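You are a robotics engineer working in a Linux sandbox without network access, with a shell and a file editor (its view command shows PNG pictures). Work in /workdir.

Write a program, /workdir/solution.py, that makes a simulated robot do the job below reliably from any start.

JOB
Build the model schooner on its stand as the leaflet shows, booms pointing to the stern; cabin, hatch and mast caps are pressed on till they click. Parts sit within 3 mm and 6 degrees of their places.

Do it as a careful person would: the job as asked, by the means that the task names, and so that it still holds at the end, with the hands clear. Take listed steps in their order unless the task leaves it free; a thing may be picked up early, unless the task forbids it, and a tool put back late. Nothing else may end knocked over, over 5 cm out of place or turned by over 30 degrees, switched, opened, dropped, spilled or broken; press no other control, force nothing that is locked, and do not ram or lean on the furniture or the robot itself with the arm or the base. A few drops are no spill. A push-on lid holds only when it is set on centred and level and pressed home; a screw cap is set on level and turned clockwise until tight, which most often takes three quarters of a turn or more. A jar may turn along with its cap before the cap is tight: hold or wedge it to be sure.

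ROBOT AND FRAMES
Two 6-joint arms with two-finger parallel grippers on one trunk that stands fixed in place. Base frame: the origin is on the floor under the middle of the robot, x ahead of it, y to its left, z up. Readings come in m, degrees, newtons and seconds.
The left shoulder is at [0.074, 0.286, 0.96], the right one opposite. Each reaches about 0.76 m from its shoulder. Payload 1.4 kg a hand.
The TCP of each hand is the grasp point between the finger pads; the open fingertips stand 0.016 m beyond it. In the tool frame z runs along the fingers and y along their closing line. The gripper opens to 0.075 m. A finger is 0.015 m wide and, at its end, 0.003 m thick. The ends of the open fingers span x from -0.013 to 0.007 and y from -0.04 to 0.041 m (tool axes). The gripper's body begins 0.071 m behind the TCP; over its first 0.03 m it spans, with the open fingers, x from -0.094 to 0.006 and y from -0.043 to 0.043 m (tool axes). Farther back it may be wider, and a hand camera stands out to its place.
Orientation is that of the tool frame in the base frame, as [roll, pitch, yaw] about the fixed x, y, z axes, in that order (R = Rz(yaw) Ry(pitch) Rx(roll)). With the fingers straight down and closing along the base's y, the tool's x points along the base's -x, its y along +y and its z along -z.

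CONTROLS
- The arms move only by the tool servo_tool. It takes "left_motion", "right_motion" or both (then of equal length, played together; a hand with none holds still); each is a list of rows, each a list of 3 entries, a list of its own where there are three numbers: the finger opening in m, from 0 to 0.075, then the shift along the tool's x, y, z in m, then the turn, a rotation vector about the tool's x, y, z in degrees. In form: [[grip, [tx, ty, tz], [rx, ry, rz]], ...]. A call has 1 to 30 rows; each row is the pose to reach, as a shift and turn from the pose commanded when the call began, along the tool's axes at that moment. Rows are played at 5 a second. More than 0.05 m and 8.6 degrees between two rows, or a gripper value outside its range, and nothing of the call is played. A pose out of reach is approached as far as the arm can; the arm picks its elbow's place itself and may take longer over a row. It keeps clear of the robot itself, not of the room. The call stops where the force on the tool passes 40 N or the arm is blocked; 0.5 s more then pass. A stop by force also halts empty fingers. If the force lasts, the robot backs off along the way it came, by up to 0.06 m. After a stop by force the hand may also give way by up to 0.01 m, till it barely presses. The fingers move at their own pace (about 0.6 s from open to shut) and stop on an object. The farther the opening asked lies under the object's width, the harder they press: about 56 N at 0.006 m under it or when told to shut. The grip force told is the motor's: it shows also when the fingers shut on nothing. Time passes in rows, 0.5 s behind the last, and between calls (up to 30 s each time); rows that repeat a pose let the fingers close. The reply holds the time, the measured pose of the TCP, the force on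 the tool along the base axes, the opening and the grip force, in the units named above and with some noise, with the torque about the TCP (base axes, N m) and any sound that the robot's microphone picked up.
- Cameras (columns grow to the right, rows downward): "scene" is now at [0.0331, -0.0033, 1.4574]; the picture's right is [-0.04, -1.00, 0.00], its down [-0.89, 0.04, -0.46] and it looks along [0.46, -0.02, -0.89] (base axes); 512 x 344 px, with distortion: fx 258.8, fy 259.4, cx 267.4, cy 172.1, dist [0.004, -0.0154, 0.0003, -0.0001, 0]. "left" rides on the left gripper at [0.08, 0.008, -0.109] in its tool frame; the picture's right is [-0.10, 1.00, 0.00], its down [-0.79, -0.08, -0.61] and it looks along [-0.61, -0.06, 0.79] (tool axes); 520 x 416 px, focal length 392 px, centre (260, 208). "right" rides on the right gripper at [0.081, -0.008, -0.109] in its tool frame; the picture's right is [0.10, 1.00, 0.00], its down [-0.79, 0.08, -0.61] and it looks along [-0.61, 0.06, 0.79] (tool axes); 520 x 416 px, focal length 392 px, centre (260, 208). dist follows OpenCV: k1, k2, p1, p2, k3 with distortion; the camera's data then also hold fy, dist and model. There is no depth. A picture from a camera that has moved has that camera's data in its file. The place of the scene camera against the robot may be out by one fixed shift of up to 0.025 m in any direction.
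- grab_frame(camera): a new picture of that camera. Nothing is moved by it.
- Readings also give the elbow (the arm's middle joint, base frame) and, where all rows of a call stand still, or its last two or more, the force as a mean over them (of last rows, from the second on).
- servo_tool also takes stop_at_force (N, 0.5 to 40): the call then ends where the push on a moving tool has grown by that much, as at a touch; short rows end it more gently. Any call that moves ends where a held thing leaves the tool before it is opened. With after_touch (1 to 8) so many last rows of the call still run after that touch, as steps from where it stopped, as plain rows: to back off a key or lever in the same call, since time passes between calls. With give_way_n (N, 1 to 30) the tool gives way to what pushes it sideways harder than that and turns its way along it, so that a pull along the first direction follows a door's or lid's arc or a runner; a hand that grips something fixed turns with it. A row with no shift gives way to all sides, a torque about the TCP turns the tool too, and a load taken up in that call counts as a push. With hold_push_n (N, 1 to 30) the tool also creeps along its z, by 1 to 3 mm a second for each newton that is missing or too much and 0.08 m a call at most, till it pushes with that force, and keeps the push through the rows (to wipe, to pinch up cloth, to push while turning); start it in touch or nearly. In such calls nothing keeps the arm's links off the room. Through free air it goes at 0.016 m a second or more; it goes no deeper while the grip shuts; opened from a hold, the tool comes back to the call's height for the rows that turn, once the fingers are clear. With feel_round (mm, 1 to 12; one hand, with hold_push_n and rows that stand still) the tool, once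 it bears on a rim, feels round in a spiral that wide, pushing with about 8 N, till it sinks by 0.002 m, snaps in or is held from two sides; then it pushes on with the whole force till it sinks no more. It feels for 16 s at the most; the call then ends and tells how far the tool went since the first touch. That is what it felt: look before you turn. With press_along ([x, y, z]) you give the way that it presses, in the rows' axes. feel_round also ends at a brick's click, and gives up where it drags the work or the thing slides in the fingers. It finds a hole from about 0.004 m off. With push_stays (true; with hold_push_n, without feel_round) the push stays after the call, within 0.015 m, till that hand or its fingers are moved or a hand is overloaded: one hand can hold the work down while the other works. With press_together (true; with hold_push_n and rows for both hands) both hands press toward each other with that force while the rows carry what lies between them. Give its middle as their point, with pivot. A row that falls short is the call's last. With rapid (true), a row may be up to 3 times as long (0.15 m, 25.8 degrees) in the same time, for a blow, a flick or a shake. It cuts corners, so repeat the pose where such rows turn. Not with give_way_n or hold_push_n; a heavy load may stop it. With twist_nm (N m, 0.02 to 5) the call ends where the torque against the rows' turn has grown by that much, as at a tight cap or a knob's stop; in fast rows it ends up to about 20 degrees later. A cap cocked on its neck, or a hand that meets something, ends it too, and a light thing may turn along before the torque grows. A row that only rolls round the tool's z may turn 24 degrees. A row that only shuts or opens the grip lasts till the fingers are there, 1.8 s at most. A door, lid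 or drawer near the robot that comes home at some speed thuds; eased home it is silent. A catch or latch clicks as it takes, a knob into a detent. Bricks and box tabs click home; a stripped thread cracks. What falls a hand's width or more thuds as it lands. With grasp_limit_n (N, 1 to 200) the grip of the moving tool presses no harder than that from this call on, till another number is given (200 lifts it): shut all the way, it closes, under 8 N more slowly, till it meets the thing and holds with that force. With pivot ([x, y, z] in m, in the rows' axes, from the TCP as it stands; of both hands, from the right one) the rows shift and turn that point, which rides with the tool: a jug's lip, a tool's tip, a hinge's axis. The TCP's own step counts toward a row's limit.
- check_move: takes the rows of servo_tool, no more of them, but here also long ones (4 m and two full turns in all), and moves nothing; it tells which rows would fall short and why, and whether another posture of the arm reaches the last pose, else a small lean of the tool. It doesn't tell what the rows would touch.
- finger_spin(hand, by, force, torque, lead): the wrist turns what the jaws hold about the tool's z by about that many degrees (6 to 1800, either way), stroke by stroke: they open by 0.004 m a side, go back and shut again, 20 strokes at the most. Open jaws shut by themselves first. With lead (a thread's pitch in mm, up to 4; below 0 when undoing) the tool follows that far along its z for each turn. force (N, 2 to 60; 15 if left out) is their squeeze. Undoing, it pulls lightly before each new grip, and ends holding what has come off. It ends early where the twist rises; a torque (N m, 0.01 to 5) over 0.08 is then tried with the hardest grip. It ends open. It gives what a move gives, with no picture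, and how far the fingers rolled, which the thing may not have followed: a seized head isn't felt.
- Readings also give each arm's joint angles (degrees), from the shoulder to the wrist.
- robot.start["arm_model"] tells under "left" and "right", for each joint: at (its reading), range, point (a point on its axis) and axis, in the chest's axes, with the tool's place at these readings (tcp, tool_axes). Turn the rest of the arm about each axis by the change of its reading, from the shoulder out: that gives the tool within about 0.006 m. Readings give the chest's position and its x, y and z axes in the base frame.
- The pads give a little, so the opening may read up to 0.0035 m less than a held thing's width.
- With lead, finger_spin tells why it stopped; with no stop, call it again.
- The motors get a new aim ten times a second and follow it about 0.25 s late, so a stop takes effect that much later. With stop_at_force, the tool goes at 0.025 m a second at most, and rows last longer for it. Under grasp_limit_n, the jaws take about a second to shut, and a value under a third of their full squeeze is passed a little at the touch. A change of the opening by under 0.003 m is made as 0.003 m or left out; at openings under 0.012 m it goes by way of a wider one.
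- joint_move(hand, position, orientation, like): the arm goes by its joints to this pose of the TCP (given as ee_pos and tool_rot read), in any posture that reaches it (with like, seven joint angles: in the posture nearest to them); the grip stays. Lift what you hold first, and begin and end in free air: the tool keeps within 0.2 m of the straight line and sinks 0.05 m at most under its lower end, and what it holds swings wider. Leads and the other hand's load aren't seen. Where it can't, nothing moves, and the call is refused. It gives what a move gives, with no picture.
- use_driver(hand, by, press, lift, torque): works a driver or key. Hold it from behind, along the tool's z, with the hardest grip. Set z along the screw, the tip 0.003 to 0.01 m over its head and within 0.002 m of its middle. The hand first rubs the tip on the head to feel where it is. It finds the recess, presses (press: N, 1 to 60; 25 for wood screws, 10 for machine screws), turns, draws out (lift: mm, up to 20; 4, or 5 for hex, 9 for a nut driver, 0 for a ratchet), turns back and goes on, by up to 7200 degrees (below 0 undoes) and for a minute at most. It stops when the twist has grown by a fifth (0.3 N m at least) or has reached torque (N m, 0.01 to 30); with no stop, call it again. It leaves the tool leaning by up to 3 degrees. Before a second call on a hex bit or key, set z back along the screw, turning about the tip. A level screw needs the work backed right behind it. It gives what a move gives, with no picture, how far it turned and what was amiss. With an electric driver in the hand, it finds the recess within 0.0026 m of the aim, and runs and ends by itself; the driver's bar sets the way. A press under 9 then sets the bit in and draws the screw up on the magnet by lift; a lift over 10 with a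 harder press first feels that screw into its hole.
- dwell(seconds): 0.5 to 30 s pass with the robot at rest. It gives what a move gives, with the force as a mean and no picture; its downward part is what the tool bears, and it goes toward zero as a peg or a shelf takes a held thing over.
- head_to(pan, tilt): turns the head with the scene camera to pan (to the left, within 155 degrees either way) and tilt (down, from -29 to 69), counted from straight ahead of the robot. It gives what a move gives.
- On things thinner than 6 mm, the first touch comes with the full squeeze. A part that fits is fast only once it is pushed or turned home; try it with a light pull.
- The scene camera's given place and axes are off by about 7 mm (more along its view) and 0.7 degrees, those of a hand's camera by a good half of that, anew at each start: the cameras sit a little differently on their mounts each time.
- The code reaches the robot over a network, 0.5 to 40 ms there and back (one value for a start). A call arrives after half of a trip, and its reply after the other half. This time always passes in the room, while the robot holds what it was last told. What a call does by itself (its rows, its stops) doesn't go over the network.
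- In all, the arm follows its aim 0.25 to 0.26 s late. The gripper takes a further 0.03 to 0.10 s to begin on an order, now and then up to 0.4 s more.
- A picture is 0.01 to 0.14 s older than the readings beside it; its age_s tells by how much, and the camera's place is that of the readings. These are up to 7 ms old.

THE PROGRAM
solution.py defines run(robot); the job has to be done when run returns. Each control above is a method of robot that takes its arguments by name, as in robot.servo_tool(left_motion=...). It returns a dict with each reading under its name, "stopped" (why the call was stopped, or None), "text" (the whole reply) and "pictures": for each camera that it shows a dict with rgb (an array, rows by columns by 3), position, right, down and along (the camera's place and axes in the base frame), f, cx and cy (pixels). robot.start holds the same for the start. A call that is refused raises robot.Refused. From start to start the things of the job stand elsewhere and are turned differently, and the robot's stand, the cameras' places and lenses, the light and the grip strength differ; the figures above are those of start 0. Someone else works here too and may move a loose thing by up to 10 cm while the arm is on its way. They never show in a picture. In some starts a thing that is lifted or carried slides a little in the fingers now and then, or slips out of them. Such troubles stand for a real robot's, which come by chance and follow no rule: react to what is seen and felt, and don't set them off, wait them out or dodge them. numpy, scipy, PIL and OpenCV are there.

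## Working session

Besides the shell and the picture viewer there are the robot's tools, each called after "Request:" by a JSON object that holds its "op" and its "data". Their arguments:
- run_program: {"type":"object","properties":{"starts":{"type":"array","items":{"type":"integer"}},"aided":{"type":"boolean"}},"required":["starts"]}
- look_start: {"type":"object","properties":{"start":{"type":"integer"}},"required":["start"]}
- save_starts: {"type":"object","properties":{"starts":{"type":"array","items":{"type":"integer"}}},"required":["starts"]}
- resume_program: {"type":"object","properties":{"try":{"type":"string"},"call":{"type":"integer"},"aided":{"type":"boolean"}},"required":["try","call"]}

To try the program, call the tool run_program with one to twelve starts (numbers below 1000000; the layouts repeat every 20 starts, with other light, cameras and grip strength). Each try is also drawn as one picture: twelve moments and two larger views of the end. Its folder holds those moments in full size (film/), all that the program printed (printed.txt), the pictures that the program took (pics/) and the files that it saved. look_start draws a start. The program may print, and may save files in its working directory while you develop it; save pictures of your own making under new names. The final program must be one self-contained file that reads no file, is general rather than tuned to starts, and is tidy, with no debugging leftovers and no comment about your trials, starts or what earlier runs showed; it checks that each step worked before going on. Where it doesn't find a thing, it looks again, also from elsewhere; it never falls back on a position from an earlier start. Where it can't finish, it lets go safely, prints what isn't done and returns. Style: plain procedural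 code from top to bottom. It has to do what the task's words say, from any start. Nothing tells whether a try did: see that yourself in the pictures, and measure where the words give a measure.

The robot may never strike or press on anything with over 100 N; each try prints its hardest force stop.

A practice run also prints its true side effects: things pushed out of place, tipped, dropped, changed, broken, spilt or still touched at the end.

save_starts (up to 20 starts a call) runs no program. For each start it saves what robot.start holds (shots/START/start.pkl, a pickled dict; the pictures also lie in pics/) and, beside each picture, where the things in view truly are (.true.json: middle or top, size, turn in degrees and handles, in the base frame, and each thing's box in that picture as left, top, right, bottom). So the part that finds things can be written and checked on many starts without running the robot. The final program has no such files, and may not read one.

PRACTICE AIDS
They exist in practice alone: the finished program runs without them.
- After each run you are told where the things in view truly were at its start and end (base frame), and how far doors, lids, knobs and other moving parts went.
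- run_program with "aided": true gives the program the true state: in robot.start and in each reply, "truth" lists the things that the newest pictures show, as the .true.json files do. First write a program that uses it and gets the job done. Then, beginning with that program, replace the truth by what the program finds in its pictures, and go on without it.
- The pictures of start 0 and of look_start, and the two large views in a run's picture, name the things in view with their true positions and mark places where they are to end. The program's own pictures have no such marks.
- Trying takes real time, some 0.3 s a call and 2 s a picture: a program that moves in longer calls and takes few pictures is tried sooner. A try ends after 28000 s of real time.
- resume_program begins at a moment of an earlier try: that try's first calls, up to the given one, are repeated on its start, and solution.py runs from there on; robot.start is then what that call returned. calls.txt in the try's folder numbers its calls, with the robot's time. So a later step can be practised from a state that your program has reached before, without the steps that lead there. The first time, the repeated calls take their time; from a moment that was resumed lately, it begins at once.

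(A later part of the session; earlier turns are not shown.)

```bash
cd /workdir; ls; wc -l src/*
```

```text
bundle.py
cal1.py
cal2.py
cal3.py
dev.py
devlog.py
diag.py
draw.py
exp.py
exp2.py
exp3.py
exp4.py
exp5.py
exp6.py
exp7.py
exp8.py
extra_models.py
fake0.py
fake1.py
fitg.py
kin.py
kin_test.py
lg.py
lib0.py
model.py
mont.py
moves.py
oracle.py
pics
rect.py
replay.py
rot.py
rp.py
runs
sh.py
shots
show.py
shv.py
solution.py
src
start0
t1.py
t10.py
t11.py
t12.py
t13.py
t14.py
t15.py
t16.py
t17.py
t18.py
t19.py
t2.py
t20.py
t21.py
t22.py
t23.py
t24.py
t25.py
t26.py
t27.py
t28.py
t29.py
t3.py
t30.py
t4.py
t5.py
t6.py
t7.py
t8.py
t9.py
top.py
v
  210 src/a_geom.py
  113 src/b_parts.py
   84 src/c_arm.py
  201 src/d_vision.py
  241 src/e_world.py
  255 src/f_motion.py
  122 src/g_find.py
  250 src/h_plan.py
  214 src/i_work.py
 1690 total
```

```bash
cd /workdir; cat src/a_geom.py src/b_parts.py
```

```text
"""Builds the model schooner on its stand with a two-armed robot."""
import itertools
import math

import cv2
import numpy as np
from scipy.linalg import block_diag
from scipy.spatial import ConvexHull
from scipy.spatial.transform import Rotation

MM = 0.001
DEG = np.pi / 180
X, Y, Z = np.eye(3)


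class Record:
    """Named values that belong together."""

    def __init__(self, **values):
        vars(self).update(values)


class Trouble(Exception):
    """A step didn't work as planned."""


# ---------------------------------------------------------------- poses

def turn(vector):
    return cv2.Rodrigues(np.asarray(vector, float))[0]


def turn_of(matrix):
    sine = np.array([matrix[2, 1] - matrix[1, 2], matrix[0, 2] - matrix[2, 0], matrix[1, 0] - matrix[0, 1]]) / 2
    size, cosine = np.linalg.norm(sine), (np.trace(matrix) - 1) / 2
    if cosine < -0.9:
        return Rotation.from_matrix(matrix).as_rotvec()
    return sine * (np.arctan2(size, cosine) / size if size > 1e-12 else 1)


def frame(place=(0, 0, 0), axes=None):
    pose = np.eye(4)
    pose[:3, 3] = place
    if axes is not None:
        pose[:3, :3] = axes
    return pose


def inverse(pose):
    return frame(-pose[:3, :3].T @ pose[:3, 3], pose[:3, :3].T)


def carry(pose, points):
    return np.asarray(points) @ pose[:3, :3].T + pose[:3, 3]


def shifted(pose, shift):
    return frame(pose[:3, 3] + shift, pose[:3, :3])


def nudged(pose, step):
    """The pose shifted by step[:3] and turned by step[3:], along the axes it is given in."""
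    return frame(pose[:3, 3] + step[:3], turn(step[3:]) @ pose[:3, :3])


def step_between(start, end):
    return np.concatenate([end[:3, 3] - start[:3, 3], turn_of(end[:3, :3] @ start[:3, :3].T)])


def lever(arm):
    """Turns a nudge about one point into the same nudge about a point that far from it."""
    matrix = np.eye(6)
    matrix[:3, 3:] = [[0, arm[2], -arm[1]], [-arm[2], 0, arm[0]], [arm[1], -arm[0], 0]]
    return matrix


def both(axes):
    """Turns both halves of a nudge by these axes."""
    matrix = np.zeros((6, 6))
    matrix[:3, :3] = matrix[3:, 3:] = axes
    return matrix


def norm(vector):
    return float(np.linalg.norm(vector))


def unit(vector):
    return np.asarray(vector, float) / max(norm(vector), 1e-12)


def heading(vector):
    return np.arctan2(vector[1], vector[0])


def wrap(angle):
    return (angle + np.pi) % (2 * np.pi) - np.pi


def spread(shift_mm, turn_deg):
    """The covariance of a pose from the standard deviations of its three shifts and three turns."""
    return np.diag(np.concatenate([np.broadcast_to(shift_mm, 3) * MM, np.broadcast_to(turn_deg, 3) * DEG]) ** 2)


# ---------------------------------------------------------------- shapes, given in mm

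def box(xs, ys, zs):
    return np.array(list(itertools.product(xs, ys, zs)), float)


def lathe(profile, at=(0, 0), sides=20):
    """Corner points of a round body from its (height, radius) profile."""
    angles = (np.arange(sides) + 0.5) * 2 * np.pi / sides
    grow = 2 / (1 + np.cos(np.pi / sides))
    return np.array([(at[0] + grow * r * np.cos(a), at[1] + grow * r * np.sin(a), z) for z, r in profile for a in angles])


def square(profile, at=(0, 0)):
    return np.vstack([box((at[0] - r, at[0] + r), (at[1] - r, at[1] + r), (z,)) for z, r in profile])


def rod(start, end, radius):
    axis = np.subtract(end, start)
    axes = Rotation.align_vectors([axis], [Z])[0].as_matrix()
    return lathe([(0, radius), (norm(axis), radius)], sides=10) @ axes.T + start


def ring_mark(centre, radius, normal=Z, corners=16):
    """Outline of a hole or a painted spot; with four corners it is a square of that half width."""
    angles = (np.arange(corners) + 0.5) * 2 * np.pi / corners
    first = X if abs(normal[0]) < 0.5 else Y
    radius = radius * (2 ** 0.5 if corners == 4 else 1.01)
    points = centre + radius * (np.outer(np.cos(angles), first) + np.outer(np.sin(angles), np.cross(normal, first)))
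    return points, np.asarray(normal, float)


def skin_points(hull, pitch):
    """Points spread over the faces of a convex hull, each with its normal."""
    random, triangles = np.random.default_rng(0), hull.points[hull.simplices]
    areas = np.linalg.norm(np.cross(triangles[:, 1] - triangles[:, 0], triangles[:, 2] - triangles[:, 0]), axis=1)
    picks = random.choice(len(areas), min(math.ceil(hull.area / pitch ** 2), 400), p=areas / areas.sum())
    return [(random.dirichlet(np.ones(3)) @ triangles[k], hull.equations[k, :3]) for k in picks]


def make_shape(bodies, marks=(), step=2.0, creases=True):
    """A shape from convex bodies (points, colour) and dark marks, with points along all edges."""
    edges, solids, skin = [], [], []
    for points, colour in bodies:
        hull = ConvexHull(points)
        planes, face = np.unique(hull.equations.round(5) + 0.0, axis=0, return_inverse=True)
        face = face.ravel()
        for i, (corners, beside) in enumerate(zip(hull.simplices, hull.neighbors)):
            for k, j in enumerate(beside):
                if j > i and face[i] != face[j]:
                    a, b = np.delete(corners, k)
                    first, second = planes[face[i], :3], planes[face[j], :3]
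                    edges.append((points[a], points[b], first, second, int(creases and first @ second < 0.75), len(solids)))
        skin += [(*point * MM, *normal, len(solids)) for point, normal in skin_points(hull, 1.6 * step)]
        solids.append(Record(points=points[hull.vertices] * MM, planes=planes * (1, 1, 1, MM), colour=colour))
    for points, normal in marks:
        edges += [(a, b, normal, normal, 2, -1) for a, b in zip(points, np.roll(points, -1, 0))]
    rows = []
    for a, b, first, second, kind, owner in edges:
        length = norm(b - a)
        pitch = min(step, 2.0) if kind == 2 else step
        count = max(1, round(length / pitch))
        for t in (np.arange(count) + 0.5) / count:
            rows.append([*(a + t * (b - a)) * MM, *(b - a) / length, *first, *second, kind, min(1, length / pitch), owner])
    rows = np.array(rows)
    corners = np.vstack([solid.points for solid in solids])
    centre = (corners.min(0) + corners.max(0)) / 2
    shape = Record(solids=solids, marks=[(points * MM, normal) for points, normal in marks], corners=corners,
                   centre=centre, radius=np.linalg.norm(corners - centre, axis=1).max(),
                   planes=np.vstack([solid.planes for solid in solids]),
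                   starts=np.cumsum([0] + [len(solid.planes) for solid in solids[:-1]]))
    heights = np.maximum.reduceat(rows[:, :3] @ shape.planes[:, :3].T + shape.planes[:, 3], shape.starts, axis=1)
    owners = rows[:, 14].astype(int)
    alike = np.array([[i != j and a.colour == b.colour for j, b in enumerate(solids)] for i, a in enumerate(solids)])
    seams = ((heights < 0.05 * MM) & alike[owners]).any(1) & (owners >= 0)
    rows = rows[(heights.min(1) > -0.2 * MM) & ~seams]
    shape.points, shape.tangents, shape.first, shape.second = (rows[:, k:k + 3] for k in (0, 3, 6, 9))
    shape.kinds, shape.shares, shape.owners = rows[:, 12], rows[:, 13], rows[:, 14].astype(int)
    shape.skin = np.array(skin)
    cloud = np.vstack([corners, shape.points])
    shape.cloud = cloud[np.unique(np.floor(cloud / (min(step, 3) * MM)), axis=0, return_index=True)[1]]
    return shape


def clearance(shape, points):
    """A lower bound of each point's distance from the shape; negative inside."""
    heights = points @ shape.planes[:, :3].T + shape.planes[:, 3]
    return np.maximum.reduceat(heights, shape.starts, axis=1).min(1)


def hidden_by(shape, points, eye, margin):
    """Which points the shape, grown by the margin, hides from the eye."""
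    rays = eye - points
    along = np.clip(((shape.centre - points) * rays).sum(1) / (rays * rays).sum(1), 0, 1)
    near = np.linalg.norm(points + along[:, None] * rays - shape.centre, axis=1) < shape.radius + 2 * MM
    hidden = np.zeros(len(points), bool)
    if near.any():
        a = points[near] @ shape.planes[:, :3].T + shape.planes[:, 3] - margin
        drop = a - (shape.planes[:, :3] @ eye + shape.planes[:, 3] - margin)
        crossing = a / np.where(np.abs(drop) < 1e-12, 1e-12, drop)
        enter = np.maximum.reduceat(np.where(drop >= 0, crossing, 0), shape.starts, axis=1)
        leave = np.minimum.reduceat(np.where(drop < 0, crossing, 1), shape.starts, axis=1)
        hidden[near] = (np.maximum(enter, 0) < np.minimum(leave, 1)).any(1)
    return hidden


# ---------------------------------------------------------------- the kit, in mm; x points to the bow

TABLE = 0.74
TRAY_TOP = TABLE + 24 * MM
STATIONS = np.array([0, 0.076, 0.162, 0.293, 0.48, 0.631, 0.736, 0.818, 0.893, 1])
BEAMS = np.array([0.563, 0.709, 0.849, 0.972, 1, 0.966, 0.854, 0.685, 0.459, 0.037])
STERN_PIN, MAIN_MAST, FORE_MAST = -72.0, -36.0, 40.0
KEEL_LEVEL, PIN_TOP, COLLAR, MAST_TOP = 27, 107.8, 26.3, 128
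PIN_HOLES = [(STERN_PIN, 0, 3.9, 16), (0, 0, 2.9, 16)]
MAST_HOLES = [(MAIN_MAST, 0, 3.9, 16), (FORE_MAST, 0, 3.9, 16)]
PEG_HOLES = [(-114.5, 0, 2.95, 4), (66, 12, 2.7, 16), (66, -12, 2.7, 16), (91, 0, 2.95, 4), (112, 0, 2.95, 4)]
PLANKS = {  # underside and top as (stern, length, beam), thickness, colour, holes
    "keel": ((-91, 150, 18), (-99.9, 179.4, 25.9), 12, "black", PIN_HOLES),
    "red plank": ((-100.2, 179, 24), (-110.7, 209.8, 42.7), 12, "red", PIN_HOLES),
    "white plank": ((-111.2, 209.7, 42), (-120.2, 234, 52.7), 12, "white", PIN_HOLES),
    "yellow plank": ((-119, 232, 51), (-126.9, 251.3, 56.3), 12, "yellow", PIN_HOLES),
    "blue plank": ((-126.4, 249.5, 55), (-132, 263.9, 57.9), 12, "blue", PIN_HOLES + MAST_HOLES),
    "deck": ((-131.5, 262.5, 58.3), (-133.8, 268.3, 58.9), 10, "pale wood", PIN_HOLES + MAST_HOLES + PEG_HOLES),
}
ROUND_PEG = (lathe([(-9, 1.7), (-8, 2.45), (0, 2.45)]), "wood")
SQUARE_PEG = (square([(-9, 1.6), (-8, 2.6), (0, 2.6)]), "wood")
TRAY_HOLES = [(-140, 0, 2.95, 4), (-195, -5, 2.95, 4), (-140, -45, 2.7, 16), (-140, -90, 2.7, 16)]


def hole_marks(holes, level):
    return [ring_mark((x, y, level), radius, Z, corners) for x, y, radius, corners in holes]


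def plank_shape(underside, top, thickness, colour, holes):
    outline = [(stern + t * length, side * b * beam / 2, z) for t, b in zip(STATIONS, BEAMS) for side in (-1, 1)
               for (stern, length, beam), z in ((underside, 0), (top, thickness))]
    return make_shape([(np.array(outline), colour)], hole_marks(holes, thickness), step=4)


def house_shape(length, width, height, roof, walls, top, hole, portholes=()):
    """A deckhouse whose roof stands out all round, with the hole for a pin in its underside."""
    bodies = [(box((1 - length / 2, length / 2 - 1), (0.9 - width / 2, width / 2 - 0.9), (0, height - roof)), walls),
              (box((-length / 2, length / 2), (-width / 2, width / 2), (height - roof, height)), top)]
    marks = [ring_mark((x, side * (width / 2 - 0.9), 8.5), 2.4, side * Y) for x in portholes for side in (1, -1)]
    return make_shape(bodies, marks + [ring_mark((0, 0, 0), hole, -Z)])


def cloth(corners):
    return np.array([(x, y, z) for x, z in corners for y in (-1.1, 1.1)]), "cloth"


def gaff_shape(boom, peak, height):
    bodies = [(lathe([(0, 6.85), (77.6, 6.85)]), "cloth"), cloth([(-5, 4), (-boom, 4), (-peak, height), (-5, 72)]),
              (rod((-6, 0, 3.4), (-boom - 1, 0, 3.4), 1.3), "wood"), (rod((-6, 0, 72.4), (-peak, 0, height), 1.85), "wood")]
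    return make_shape(bodies, [ring_mark((0, 0, 77.6), 4), ring_mark((0, 0, 0), 4, -Z)], step=2.5)


def helm_shape():
    spokes = [(np.cos(a), np.sin(a)) for a in np.arange(4) * 45 * DEG]
    wheel = [(rod((-7.4, -10 * a, 12 - 10 * b), (-7.4, 10 * a, 12 + 10 * b), 0.8), "brass") for a, b in spokes]
    wheel.append((lathe([(-8.4, 7.5), (-6.5, 7.5)])[:, (2, 1, 0)] + (0, 0, 12), "brass"))
    shape = make_shape([(square([(0, 5.4), (16, 5.4)]), "wood"), SQUARE_PEG, *wheel], step=1.5)
    shape.shares *= np.where(shape.owners < 2, 1, 0.3)
    return shape


SHAPES = {name: plank_shape(*sizes) for name, sizes in PLANKS.items()} | {
    "stand": make_shape([(box((-105.5, 93.5), (-41.8, 41.8), (0, 14.8)), "dark wood")]
                        + [(lathe([(14.8, 7.6), (KEEL_LEVEL, 7.6)], (x, 0)), "brass") for x in (STERN_PIN, 0)]
                        + [(lathe([(KEEL_LEVEL, r), (105.5, r), (PIN_TOP, r - 1.4)], (x, 0)), "wood")
                           for x, r in ((STERN_PIN, 3.8), (0, 2.75))], step=3),
    "tray": make_shape([(np.vstack([box((-272, 22), (-180, 30), (-24, 0)), box((-275, 25), (-177, 27), (-24, 0))]), "pale wood"),
                        (lathe([(0, 3.5), (27, 3.5)], (-65, -70)), "wood")], hole_marks(TRAY_HOLES, 0), step=5),
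    "cabin": house_shape(37.8, 33.5, 17.8, 2.5, "white", "red", 3.7, (-8, 8)),
    "hatch": house_shape(27.5, 31.3, 12.8, 1.8, "green", "green", 2.9),
    "bowsprit": make_shape([(np.vstack([box((-11.9, 12.5), (-5.05, 5.05), (0, 9.9)), box((56,), (-2.55, 2.55), (0, 9.9))]), "white"),
                            SQUARE_PEG], step=1.5),
    "cask": make_shape([(lathe([(0, 5.7), (3.7, 6.85), (13, 6.85), (16.7, 5.7)]), "dark wood"), ROUND_PEG], step=1.5),
    "helm": helm_shape(),
    "mast": make_shape([(lathe([(0, 6.25), (COLLAR, 6.25)]), "wood"), (lathe([(-21, 2.7), (-19.5, 3.75), (0, 3.75)]), "wood"),
                        (lathe([(COLLAR, 3.75), (MAST_TOP - 1.7, 3.75), (MAST_TOP - 0.3, 2.4)]), "wood")]),
    "jib": make_shape([(square([(0, 5.4), (25, 5.4)]), "wood"), SQUARE_PEG, cloth([(-23.3, 24.9), (59, 24.9), (-29.3, 112)]),
                       (rod((-24, 0, 24), (59.5, 0, 24), 1.3), "wood")], step=2.5),
    "small gaff": gaff_shape(58, 43, 94.8),
    "large gaff": gaff_shape(88, 65.3, 103.8),
    "cap": make_shape([(lathe([(0, 7.3), (7.1, 7.3), (11.4, 7), (14.6, 3.3)]), "brass")], [ring_mark((0, 0, 0), 3.9, -Z)], step=1.5),
}
SHAPES["leaflet"] = make_shape([(box((0, 2), (-212, 212), (1, 301)) @ turn(Y * 30.5 * DEG).T, "white")], step=10)
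RESTS = {  # the ways a part lies on a flat top besides upright, as turns in degrees
    "cask": [(0, 96, 0), (180, 0, 0)], "cap": [(0, 90, 0), (180, 0, 0)], "helm": [(0, -90, 0), (0, 90, 0)],
    "bowsprit": [(0, 9, 0), (90, 0, 0), (-90, 0, 0), (180, 0, 0)], "mast": [(0, 91.5, 0)],
    "cabin": [(86, 0, 0), (0, 86, 0), (180, 0, 0)], "hatch": [(84, 0, 0), (0, 84, 0), (180, 0, 0)],
    "jib": [(93, 0, 0), (-93, 0, 0)], "small gaff": [(90, 0, 0), (-90, 0, 0)], "large gaff": [(90, 0, 0), (-90, 0, 0)]}
NEVER_UPRIGHT = ("helm", "bowsprit", "mast", "jib")
ROUND = ("cask", "cap", "mast")
SEATS = {  # part, what it sits on, where on that, how far it slides on or in, and the step of the leaflet
    name: (name, "stand", (0, 0, KEEL_LEVEL + 12 * k), PIN_TOP - KEEL_LEVEL - 12 * k, 2 + k) for k, name in enumerate(PLANKS)} | {
    "cabin": ("cabin", "deck", (STERN_PIN, 0, 10), 11, 8), "hatch": ("hatch", "deck", (0, 0, 10), 11, 8),
    "helm": ("helm", "deck", (-114.5, 0, 10), 9, 9), "bowsprit": ("bowsprit", "deck", (112, 0, 10), 9, 9),
    "port cask": ("cask", "deck", (66, 12, 10), 9, 9), "starboard cask": ("cask", "deck", (66, -12, 10), 9, 9),
    "main mast": ("mast", "deck", (MAIN_MAST, 0, 10), 21, 10), "foremast": ("mast", "deck", (FORE_MAST, 0, 10), 21, 10),
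    "large gaff": ("large gaff", "main mast", (0, 0, COLLAR), MAST_TOP - COLLAR, 11),
    "small gaff": ("small gaff", "foremast", (0, 0, COLLAR), MAST_TOP - COLLAR, 11), "jib": ("jib", "deck", (91, 0, 10), 9, 11),
    "main cap": ("cap", "main mast", (0, 0, MAST_TOP - 10), 10, 12), "fore cap": ("cap", "foremast", (0, 0, MAST_TOP - 10), 10, 12)}
CLICKING = ("cabin", "hatch", "cap")
TRAY_SEATS = [("mast", (0, 0), 21), ("mast", (0, -55), 21), ("jib", (0, -120), 9), ("small gaff", (-65, -160), 27)]


def rests_of(name):
    return [turn(np.array(rest) * DEG) for rest in [(0, 0, 0)] * (name not in NEVER_UPRIGHT) + RESTS.get(name, [])]


def resting(name, axes, place):
    """The pose of a part, turned that way, whose middle is over this place on a flat top."""
    shape = SHAPES[name]
    return frame(place - (*(axes @ shape.centre)[:2], (shape.corners @ axes[2]).min()), axes)
```

```bash
cd /workdir; cat src/c_arm.py src/d_vision.py
```

```text
# ---------------------------------------------------------------- the arms

HANDS = ("left", "right")
SIDE = {"left": 1, "right": -1}
OTHER = {"left": "right", "right": "left"}
SHOULDERS = {hand: frame((0.06, 0.3 * SIDE[hand], 0.96)) for hand in HANDS}
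UPPER_ARM, FOREARM, WRIST = 0.264, (0.245, 0, 0.06), 0.074
JOINTS = [((0, 0, 0), Z), ((0.02, 0, 0), Y), ((0, 0, UPPER_ARM), Y), (FOREARM, Y), ((WRIST, 0, 0), Z), ((0, 0, 0), X)]
FLANGE = frame((0.1664, 0, -0.044), turn(Y * 90 * DEG))
LOWEST, HIGHEST = np.array([[-100, -70, -62, -84, -84, -114], [100, 110, 80, 84, 84, 114]]) * DEG
LEVERS = np.array([0.55, 0.55, 0.45, 0.27, 0.2, 0.12])
MASSES = [(1, 1.47, (0, 0, 0.132)), (2, 0.98, (0.122, 0, 0.03)), (3, 0.87, (0.066, 0, 0)), (5, 0.8, (0.075, 0, -0.012))]
FRICTION = np.array([0.2, 0.5, 0.3, 0.33, 0.3, 0.3]) * DEG
PARKED = np.array([0, -25, 5, 35, 0, 0]) * DEG
DOWN = turn(Y * np.pi)
OPEN = 0.075


def camera_mount(hand):
    along = unit((-0.61, -0.0598 * SIDE[hand], 0.79))
    right = unit(np.cross(np.cross(along, (-0.0975 * SIDE[hand], 0.9952, 0)), along))
    return frame((0.08, 0.008 * SIDE[hand], -0.109), np.array([right, np.cross(along, right), along]).T)


def link_poses(base, q):
    """The poses of the six links and of the tool."""
    poses = [base]
    for (offset, axis), angle in zip(JOINTS, q):
        poses.append(poses[-1] @ frame(offset, turn(axis * angle)))
    return [*poses[1:], poses[-1] @ FLANGE]


def joints_for(base, tool):
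    """The joint angles for a pose of the tool, or for many; beyond its reach the arm is stretched toward it."""
    x, y, z, _ = np.moveaxis(inverse(base) @ tool @ inverse(FLANGE), (-2, -1), (0, 1))
    yaw = np.arctan2(y[3], x[3])
    ahead, aside = np.cos(yaw) * x + np.sin(yaw) * y, np.cos(yaw) * y - np.sin(yaw) * x
    pitch = np.arctan2(-z[0], ahead[0])
    out, up = ahead[3] - JOINTS[1][0][0] - WRIST * np.cos(pitch), z[3] + WRIST * np.sin(pitch)
    length = math.hypot(*FOREARM)
    bend = np.arccos(np.clip((out ** 2 + up ** 2 - UPPER_ARM ** 2 - length ** 2) / (2 * UPPER_ARM * length), -1, 1))
    shoulder = np.arctan2(out, up) - np.arctan2(length * np.sin(bend), UPPER_ARM + length * np.cos(bend))
    elbow = bend - math.atan2(FOREARM[0], FOREARM[2])
    return np.stack([yaw, shoulder, elbow, wrap(pitch - shoulder - elbow),
                     np.arctan2(aside[0], np.hypot(aside[1], aside[2])), np.arctan2(-aside[2], aside[1])], -1)


def joint_effects(q):
    """How each joint nudges the tool, and the weight that each joint bears."""
    poses = link_poses(np.eye(4), q)
    axes = np.array([pose[:3, :3] @ axis for pose, (_, axis) in zip(poses, JOINTS)])
    points = np.array([pose[:3, 3] for pose in poses[:6]])
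    torques = sum((np.arange(6) <= link) * (np.cross(carry(poses[link], centre) - points, -9.81 * mass * Z) * axes).sum(1)
                  for link, mass, centre in MASSES)
    return np.vstack([np.cross(axes, poses[6][:3, 3] - points).T, axes.T]), torques


def finger_bodies(side, opening=0.0):
    levels = [(16, -5, 0, 0, 2.7), (-11, -32, 0, 1.2, 7.6), (-47, -70, 3, 6, 22.6), (-64, -94, 4, 6, 25)]
    sections = [np.array([(7, front, z), (7, outer, z), (heel, back, z), (heel, outer, z)]) + Y * opening / 2
                for z, heel, front, back, outer in levels]
    return [(np.vstack(pair) * (1, side, 1), "black") for pair in zip(sections, sections[1:])]


def block(xs, ys, zs, step=15):
    return make_shape([(box(xs, ys, zs), "black")], step=step)


FINGERS = {side: make_shape(finger_bodies(side), step=5) for side in (1, -1)}
OPEN_FINGERS = make_shape(finger_bodies(1, OPEN / MM) + finger_bodies(-1, OPEN / MM), creases=False)
OPEN_FINGERS.shares *= OPEN_FINGERS.points[:, 2] > -44 * MM
PALM = block((-94, 9), (-45, 45), (-100, -62))
MOTOR = block((-82, -6), (-38, 38), (-200, -100))
CAMERA_STALK = {hand: block((0, 101), (8 * SIDE[hand] - 15, 8 * SIDE[hand] + 15), (-138, -99)) for hand in HANDS}
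LINKS = {1: block((-35, 35), (-45, 45), (0, 300), 30), 2: block((-35, 280), (-42, 42), (0, 95), 30),
         3: block((-35, 108), (-45, 45), (-38, 85), 30)}
PLATFORM = (block((-200, 164), (-424, 424), (800, 867), 12), np.eye(4))


def gripper(tool, opening):
    """The fingers and the palm of a hand, as (shape, pose) pairs."""
    return [(FINGERS[side], tool @ frame(Y * side * opening / 2)) for side in (1, -1)] + [(PALM, tool)]


# ---------------------------------------------------------------- fitting shapes to pictures

def make_view(picture):
    """A picture without distortion; its pose and what blocks its sight are set by the caller."""
    rgb, focal, centre = picture["rgb"], picture["f"], np.array([picture["cx"], picture["cy"]]) - 0.5
    if "dist" in picture:
        old = np.array([[focal, 0, centre[0]], [0, picture["fy"], centre[1]], [0, 0, 1]])
        new = np.array([[focal, 0, centre[0]], [0, focal, centre[1]], [0, 0, 1]])
        rgb = cv2.undistort(rgb, old, np.asarray(picture["dist"], float), None, new)
    axes = Rotation.from_matrix(np.array([picture["right"], picture["down"], picture["along"]]).T).as_matrix()
    return Record(rgb=rgb, image=cv2.GaussianBlur(rgb.astype(np.float32), (0, 0), 0.6), focal=focal, centre=centre,
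                  size=np.array(rgb.shape[1::-1]), pose=frame(picture["position"], axes), blockers=[])


def project(view, points):
    local = (np.asarray(points) - view.pose[:3, 3]) @ view.pose[:3, :3]
    return local[..., :2] / np.maximum(local[..., 2:], 1e-3) * view.focal + view.centre


def on_level(view, pixels, height):
    """Where the rays through these pixels meet the level plane at that height."""
    flat = (np.asarray(pixels, float) - view.centre) / view.focal
    rays = np.concatenate([flat, np.ones_like(flat[..., :1])], -1) @ view.pose[:3, :3].T
    return view.pose[:3, 3] + rays * (height - view.pose[2, 3]) / np.minimum(rays[..., 2:], -1e-3)


def pixels_at(image, pixels):
    pixels = np.asarray(pixels, np.float32)
    return cv2.remap(image, pixels[..., 0], pixels[..., 1], cv2.INTER_LINEAR, borderMode=cv2.BORDER_REPLICATE)


def in_the_way(view, points):
    """The blockers that may come between the camera and these points."""
    if not view.blockers or not len(points):
        return []
    middle, eye = points.mean(0), view.pose[:3, 3]
    centres = np.array([pose[:3, :3] @ shape.centre + pose[:3, 3] for shape, pose in view.blockers]) - eye
    along = np.clip(centres @ (middle - eye) / norm(middle - eye) ** 2, 0, 1)
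    aside = np.linalg.norm(centres - along[:, None] * (middle - eye), axis=1) - np.linalg.norm(points - middle, axis=1).max()
    return [blocker for blocker, distance in zip(view.blockers, aside) if distance < blocker[0].radius + 0.01]


def in_sight(view, points, margin=0.6 * MM):
    pixels = project(view, points)
    seen = ((pixels > 3) & (pixels < view.size - 4)).all(1)
    for shape, pose in in_the_way(view, points[seen]):
        if seen.any():
            back = inverse(pose)
            seen[seen] = ~hidden_by(shape, carry(back, points[seen]), carry(back, view.pose[:3, 3]), margin)
    return seen


def visible_edges(shape, pose, view):
    """Edge points of the shape that the view shows: their indices, pixels and picture normals."""
    eye = carry(inverse(pose), view.pose[:3, 3])
    rays = eye - shape.points
    rays /= np.linalg.norm(rays, axis=1, keepdims=True)
    first, second = (rays * shape.first).sum(1), (rays * shape.second).sum(1)
    outline = (first > 0) != (second > 0)
    index = np.flatnonzero(outline | ((shape.kinds > 0) & (first > 0.12) & (second > 0.12)))
    index = index[in_sight(view, carry(pose, shape.points[index]))]
    index = index[~hidden_by(shape, shape.points[index], eye, -0.15 * MM)]
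    pixels = project(view, carry(pose, shape.points[index]))
    along = project(view, carry(pose, shape.points[index] + shape.tangents[index] * MM)) - pixels
    length = np.linalg.norm(along, axis=1, keepdims=True) + 1e-9
    depth = np.linalg.norm(eye - shape.points[index], axis=1)
    weights = shape.shares[index] * np.minimum(1, length[:, 0] * depth / (view.focal * MM))
    weights *= np.where(outline[index] | (shape.kinds[index] == 2), 1, 0.5)
    return Record(index=index, pixels=pixels, normals=along[:, ::-1] * (1, -1) / length, weights=weights)


def edge_profiles(view, edges, reach):
    """Edge strength, 0 to 1, across each edge point from -reach to reach pixels in half pixels."""
    offsets = np.arange(-2 * reach - 2, 2 * reach + 3) / 2
    across = edges.pixels[:, None] + offsets[:, None] * edges.normals[:, None]
    along = (edges.normals[:, ::-1] * (1, -1))[:, None] * 1.3
    left, middle, right = (pixels_at(view.image, across + k * along) for k in (-1, 0, 1))
    colours = (left + middle + right) / 3
    level = np.sqrt(colours[:, 2:-2].mean(2) + 15)
    normal = np.linalg.norm(colours[:, 4:] - colours[:, :-4], axis=2)
    lengthwise = np.linalg.norm(right - left, axis=2)[:, 2:-2]
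    return np.maximum(normal - 0.35 * lengthwise, 0) / level


def edge_candidates(view, edges, reach):
    """Up to three likely places of each edge along its normal, with their strengths."""
    strength = edge_profiles(view, edges, reach)
    low, middle, high = strength[:, :-2], strength[:, 1:-1], strength[:, 2:]
    peaks = np.where((middle >= low) & (middle > high), middle, 0)
    best = np.argsort(-peaks, axis=1)[:, :3]
    low, middle, high, peaks = (np.take_along_axis(a, best, 1) for a in (low, middle, high, peaks))
    fraction = np.clip((low - high) / np.minimum(2 * (low - 2 * middle + high), -1e-6), -0.5, 0.5)
    relative = np.sqrt(peaks / (peaks[:, :1] + 1e-6))
    return (best + 1 + fraction) / 2 - reach, peaks ** 2 / (peaks ** 2 + 1.0) * relative


def edge_slopes(view, pose, points, normals):
    """How far each edge point moves along its picture normal with each part of a nudge of the pose."""
    arms = points @ pose[:3, :3].T
    local = (arms + pose[:3, 3] - view.pose[:3, 3]) @ view.pose[:3, :3]
    rate = np.column_stack([normals, -(normals * local[:, :2]).sum(1) / local[:, 2]]) * (view.focal / local[:, 2:])
    rate = rate @ view.pose[:3, :3].T
    return np.hstack([rate, np.cross(arms, rate)])


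def fit_shape(shape, guess, view, doubt, reaches=(6, 3, 2), start=None):
    """The pose near the guess that lays the shape's edges on those in the view."""
    pose = guess if start is None else start
    prior = np.linalg.inv(doubt)
    fit = Record(pose=pose, support=0.0, count=0.0, information=np.zeros((6, 6)), pull=np.zeros(6))
    for reach in reaches:
        edges = visible_edges(shape, pose, view)
        if edges.weights.sum() < 2:
            break
        places, strengths = edge_candidates(view, edges, reach)
        points, rows = shape.points[edges.index], np.arange(len(places))
        for width in np.maximum(reach * np.array([0.6, 0.4, 0.3, 0.22]), 0.7):
            gaps = places - ((project(view, carry(pose, points)) - edges.pixels) * edges.normals).sum(1)[:, None]
            votes = strengths / (1 + (gaps / width) ** 2) ** 2
            pick = votes.argmax(1)
            weights = votes[rows, pick] * edges.weights
            fit.count, fit.support = edges.weights.sum(), weights.sum() / edges.weights.sum()
            weights *= 6 / (1 + weights.sum() / 30)
            slopes = edge_slopes(view, pose, points, edges.normals)
            fit.information, fit.pull = slopes.T @ (slopes * weights[:, None]), slopes.T @ (weights * gaps[rows, pick])
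            step = np.linalg.solve(fit.information + prior, fit.pull + prior @ step_between(pose, guess))
            fit.pull -= fit.information @ step
            fit.pose = pose = nudged(pose, step)
    return fit


def edge_field(image, blur):
    """For each pixel how strongly an edge runs in which direction, as three numbers."""
    image = cv2.GaussianBlur(image, (0, 0), 0.7 * blur)
    level = np.sqrt(image.mean(2) + 15)[..., None]
    dx, dy = (cv2.Sobel(image, -1, *order) * (blur / 4) / level for order in ((1, 0), (0, 1)))
    field = np.dstack([(dx * dx).sum(2), (dx * dy).sum(2), (dy * dy).sum(2)])
    return field / (field[..., :1] + field[..., 2:] + 3.0)


def windows(field, reach):
    """The square round each pixel of the field."""
    padded = np.pad(np.atleast_3d(field), ((reach, reach), (reach, reach), (0, 0)))
    return np.lib.stride_tricks.sliding_window_view(padded, (2 * reach + 1,) * 2, axis=(0, 1))


def edge_scores(squares, edges):
    """How much edge is found under these edge points, for each shift of them."""
    (u, v), (a, b) = edges.pixels.round().astype(int).T, edges.normals.T
    return np.tensordot(np.float32([a * a - 0.3, 2 * a * b, b * b - 0.3] * edges.weights).T, squares[v, u], 2)


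def peak_of(scores):
    return np.array(np.unravel_index(scores.argmax(), scores.shape)[::-1])


def best_shift(view, things, reach):
    """The shift in the picture that best lays the edges of these (shape, pose) pairs on the picture's."""
    squares = windows(edge_field(view.image, max(1, reach / 16)), reach)
    return peak_of(sum(edge_scores(squares, visible_edges(shape, pose, view)) for shape, pose in things)) - reach


PALETTE = {  # logarithms of red over green, of green over blue and of the brightness; how much the saturation varies
    "black": (0.05, 0.05, 4.5, 0), "red": (0.8, 0.11, 4.74, 0.2), "white": (0.05, 0.09, 5.35, 0),
    "yellow": (0.19, 1.15, 4.96, 0.2), "blue": (-0.28, -0.42, 4.7, 0.25), "green": (-0.42, 0.52, 4.76, 0.2),
    "pale wood": (0.23, 0.46, 4.97, 0.05), "wood": (0.44, 0.55, 4.6, 0.15), "dark wood": (0.41, 0.31, 4.2, 0.15),
    "brass": (0.35, 0.95, 4.7, 0.22), "cloth": (0.07, 0.14, 5.25, 0), "table": (0.22, 0.3, 4.73, 0.05)}


def likeness(pixels, colour):
    """How well these pixels go with a colour in any light, from 0 to 1."""
    red, green, blue = np.moveaxis(np.log(pixels + 12), -1, 0)
    *mean, varies = PALETTE[colour]
    ways = np.array([(0.05, 0.08, -0.42), (varies * mean[0], varies * mean[1], 0)])
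    off = np.stack([red - green, green - blue, (red + green + blue) / 3], -1) - mean - 0.5 * ways[0]
    return np.exp(-(off @ np.linalg.inv(np.diag([0.06, 0.07, 0.2]) ** 2 + ways.T @ ways) * off).sum(-1) / 2)


def colour_share(pixels, colour):
    """How sure it is that these pixels have that colour and don't show the table or the tray."""
    own = likeness(pixels, colour)
    return np.float32(own / (own + 0.02 + sum(likeness(pixels, other) for other in ("table", "pale wood") if other != colour)))


def visible_skin(shape, pose, view):
    """The pixels of surface points that the view shows, and their colours."""
    eye = carry(inverse(pose), view.pose[:3, 3])
    rays = eye - shape.skin[:, :3]
    facing = (rays * shape.skin[:, 3:6]).sum(1) / np.linalg.norm(rays, axis=1)
    skin = shape.skin[facing > 0.15 + 0.7 * (np.arange(len(rays)) * 0.618 % 1)]
    skin = skin[in_sight(view, carry(pose, skin[:, :3])) & ~hidden_by(shape, skin[:, :3], eye, -0.15 * MM)]
    return project(view, carry(pose, skin[:, :3])), np.array([solid.colour for solid in shape.solids])[skin[:, 6].astype(int)]


def tint(shape, pose, view):
    """The share of the shape's surface that has its colour in the view."""
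    pixels, colours = visible_skin(shape, pose, view)
    shares = [colour_share(pixels_at(view.image, pixels[colours == colour][None]), colour).sum() for colour in set(colours)]
    return sum(shares) / max(len(pixels), 1)
```

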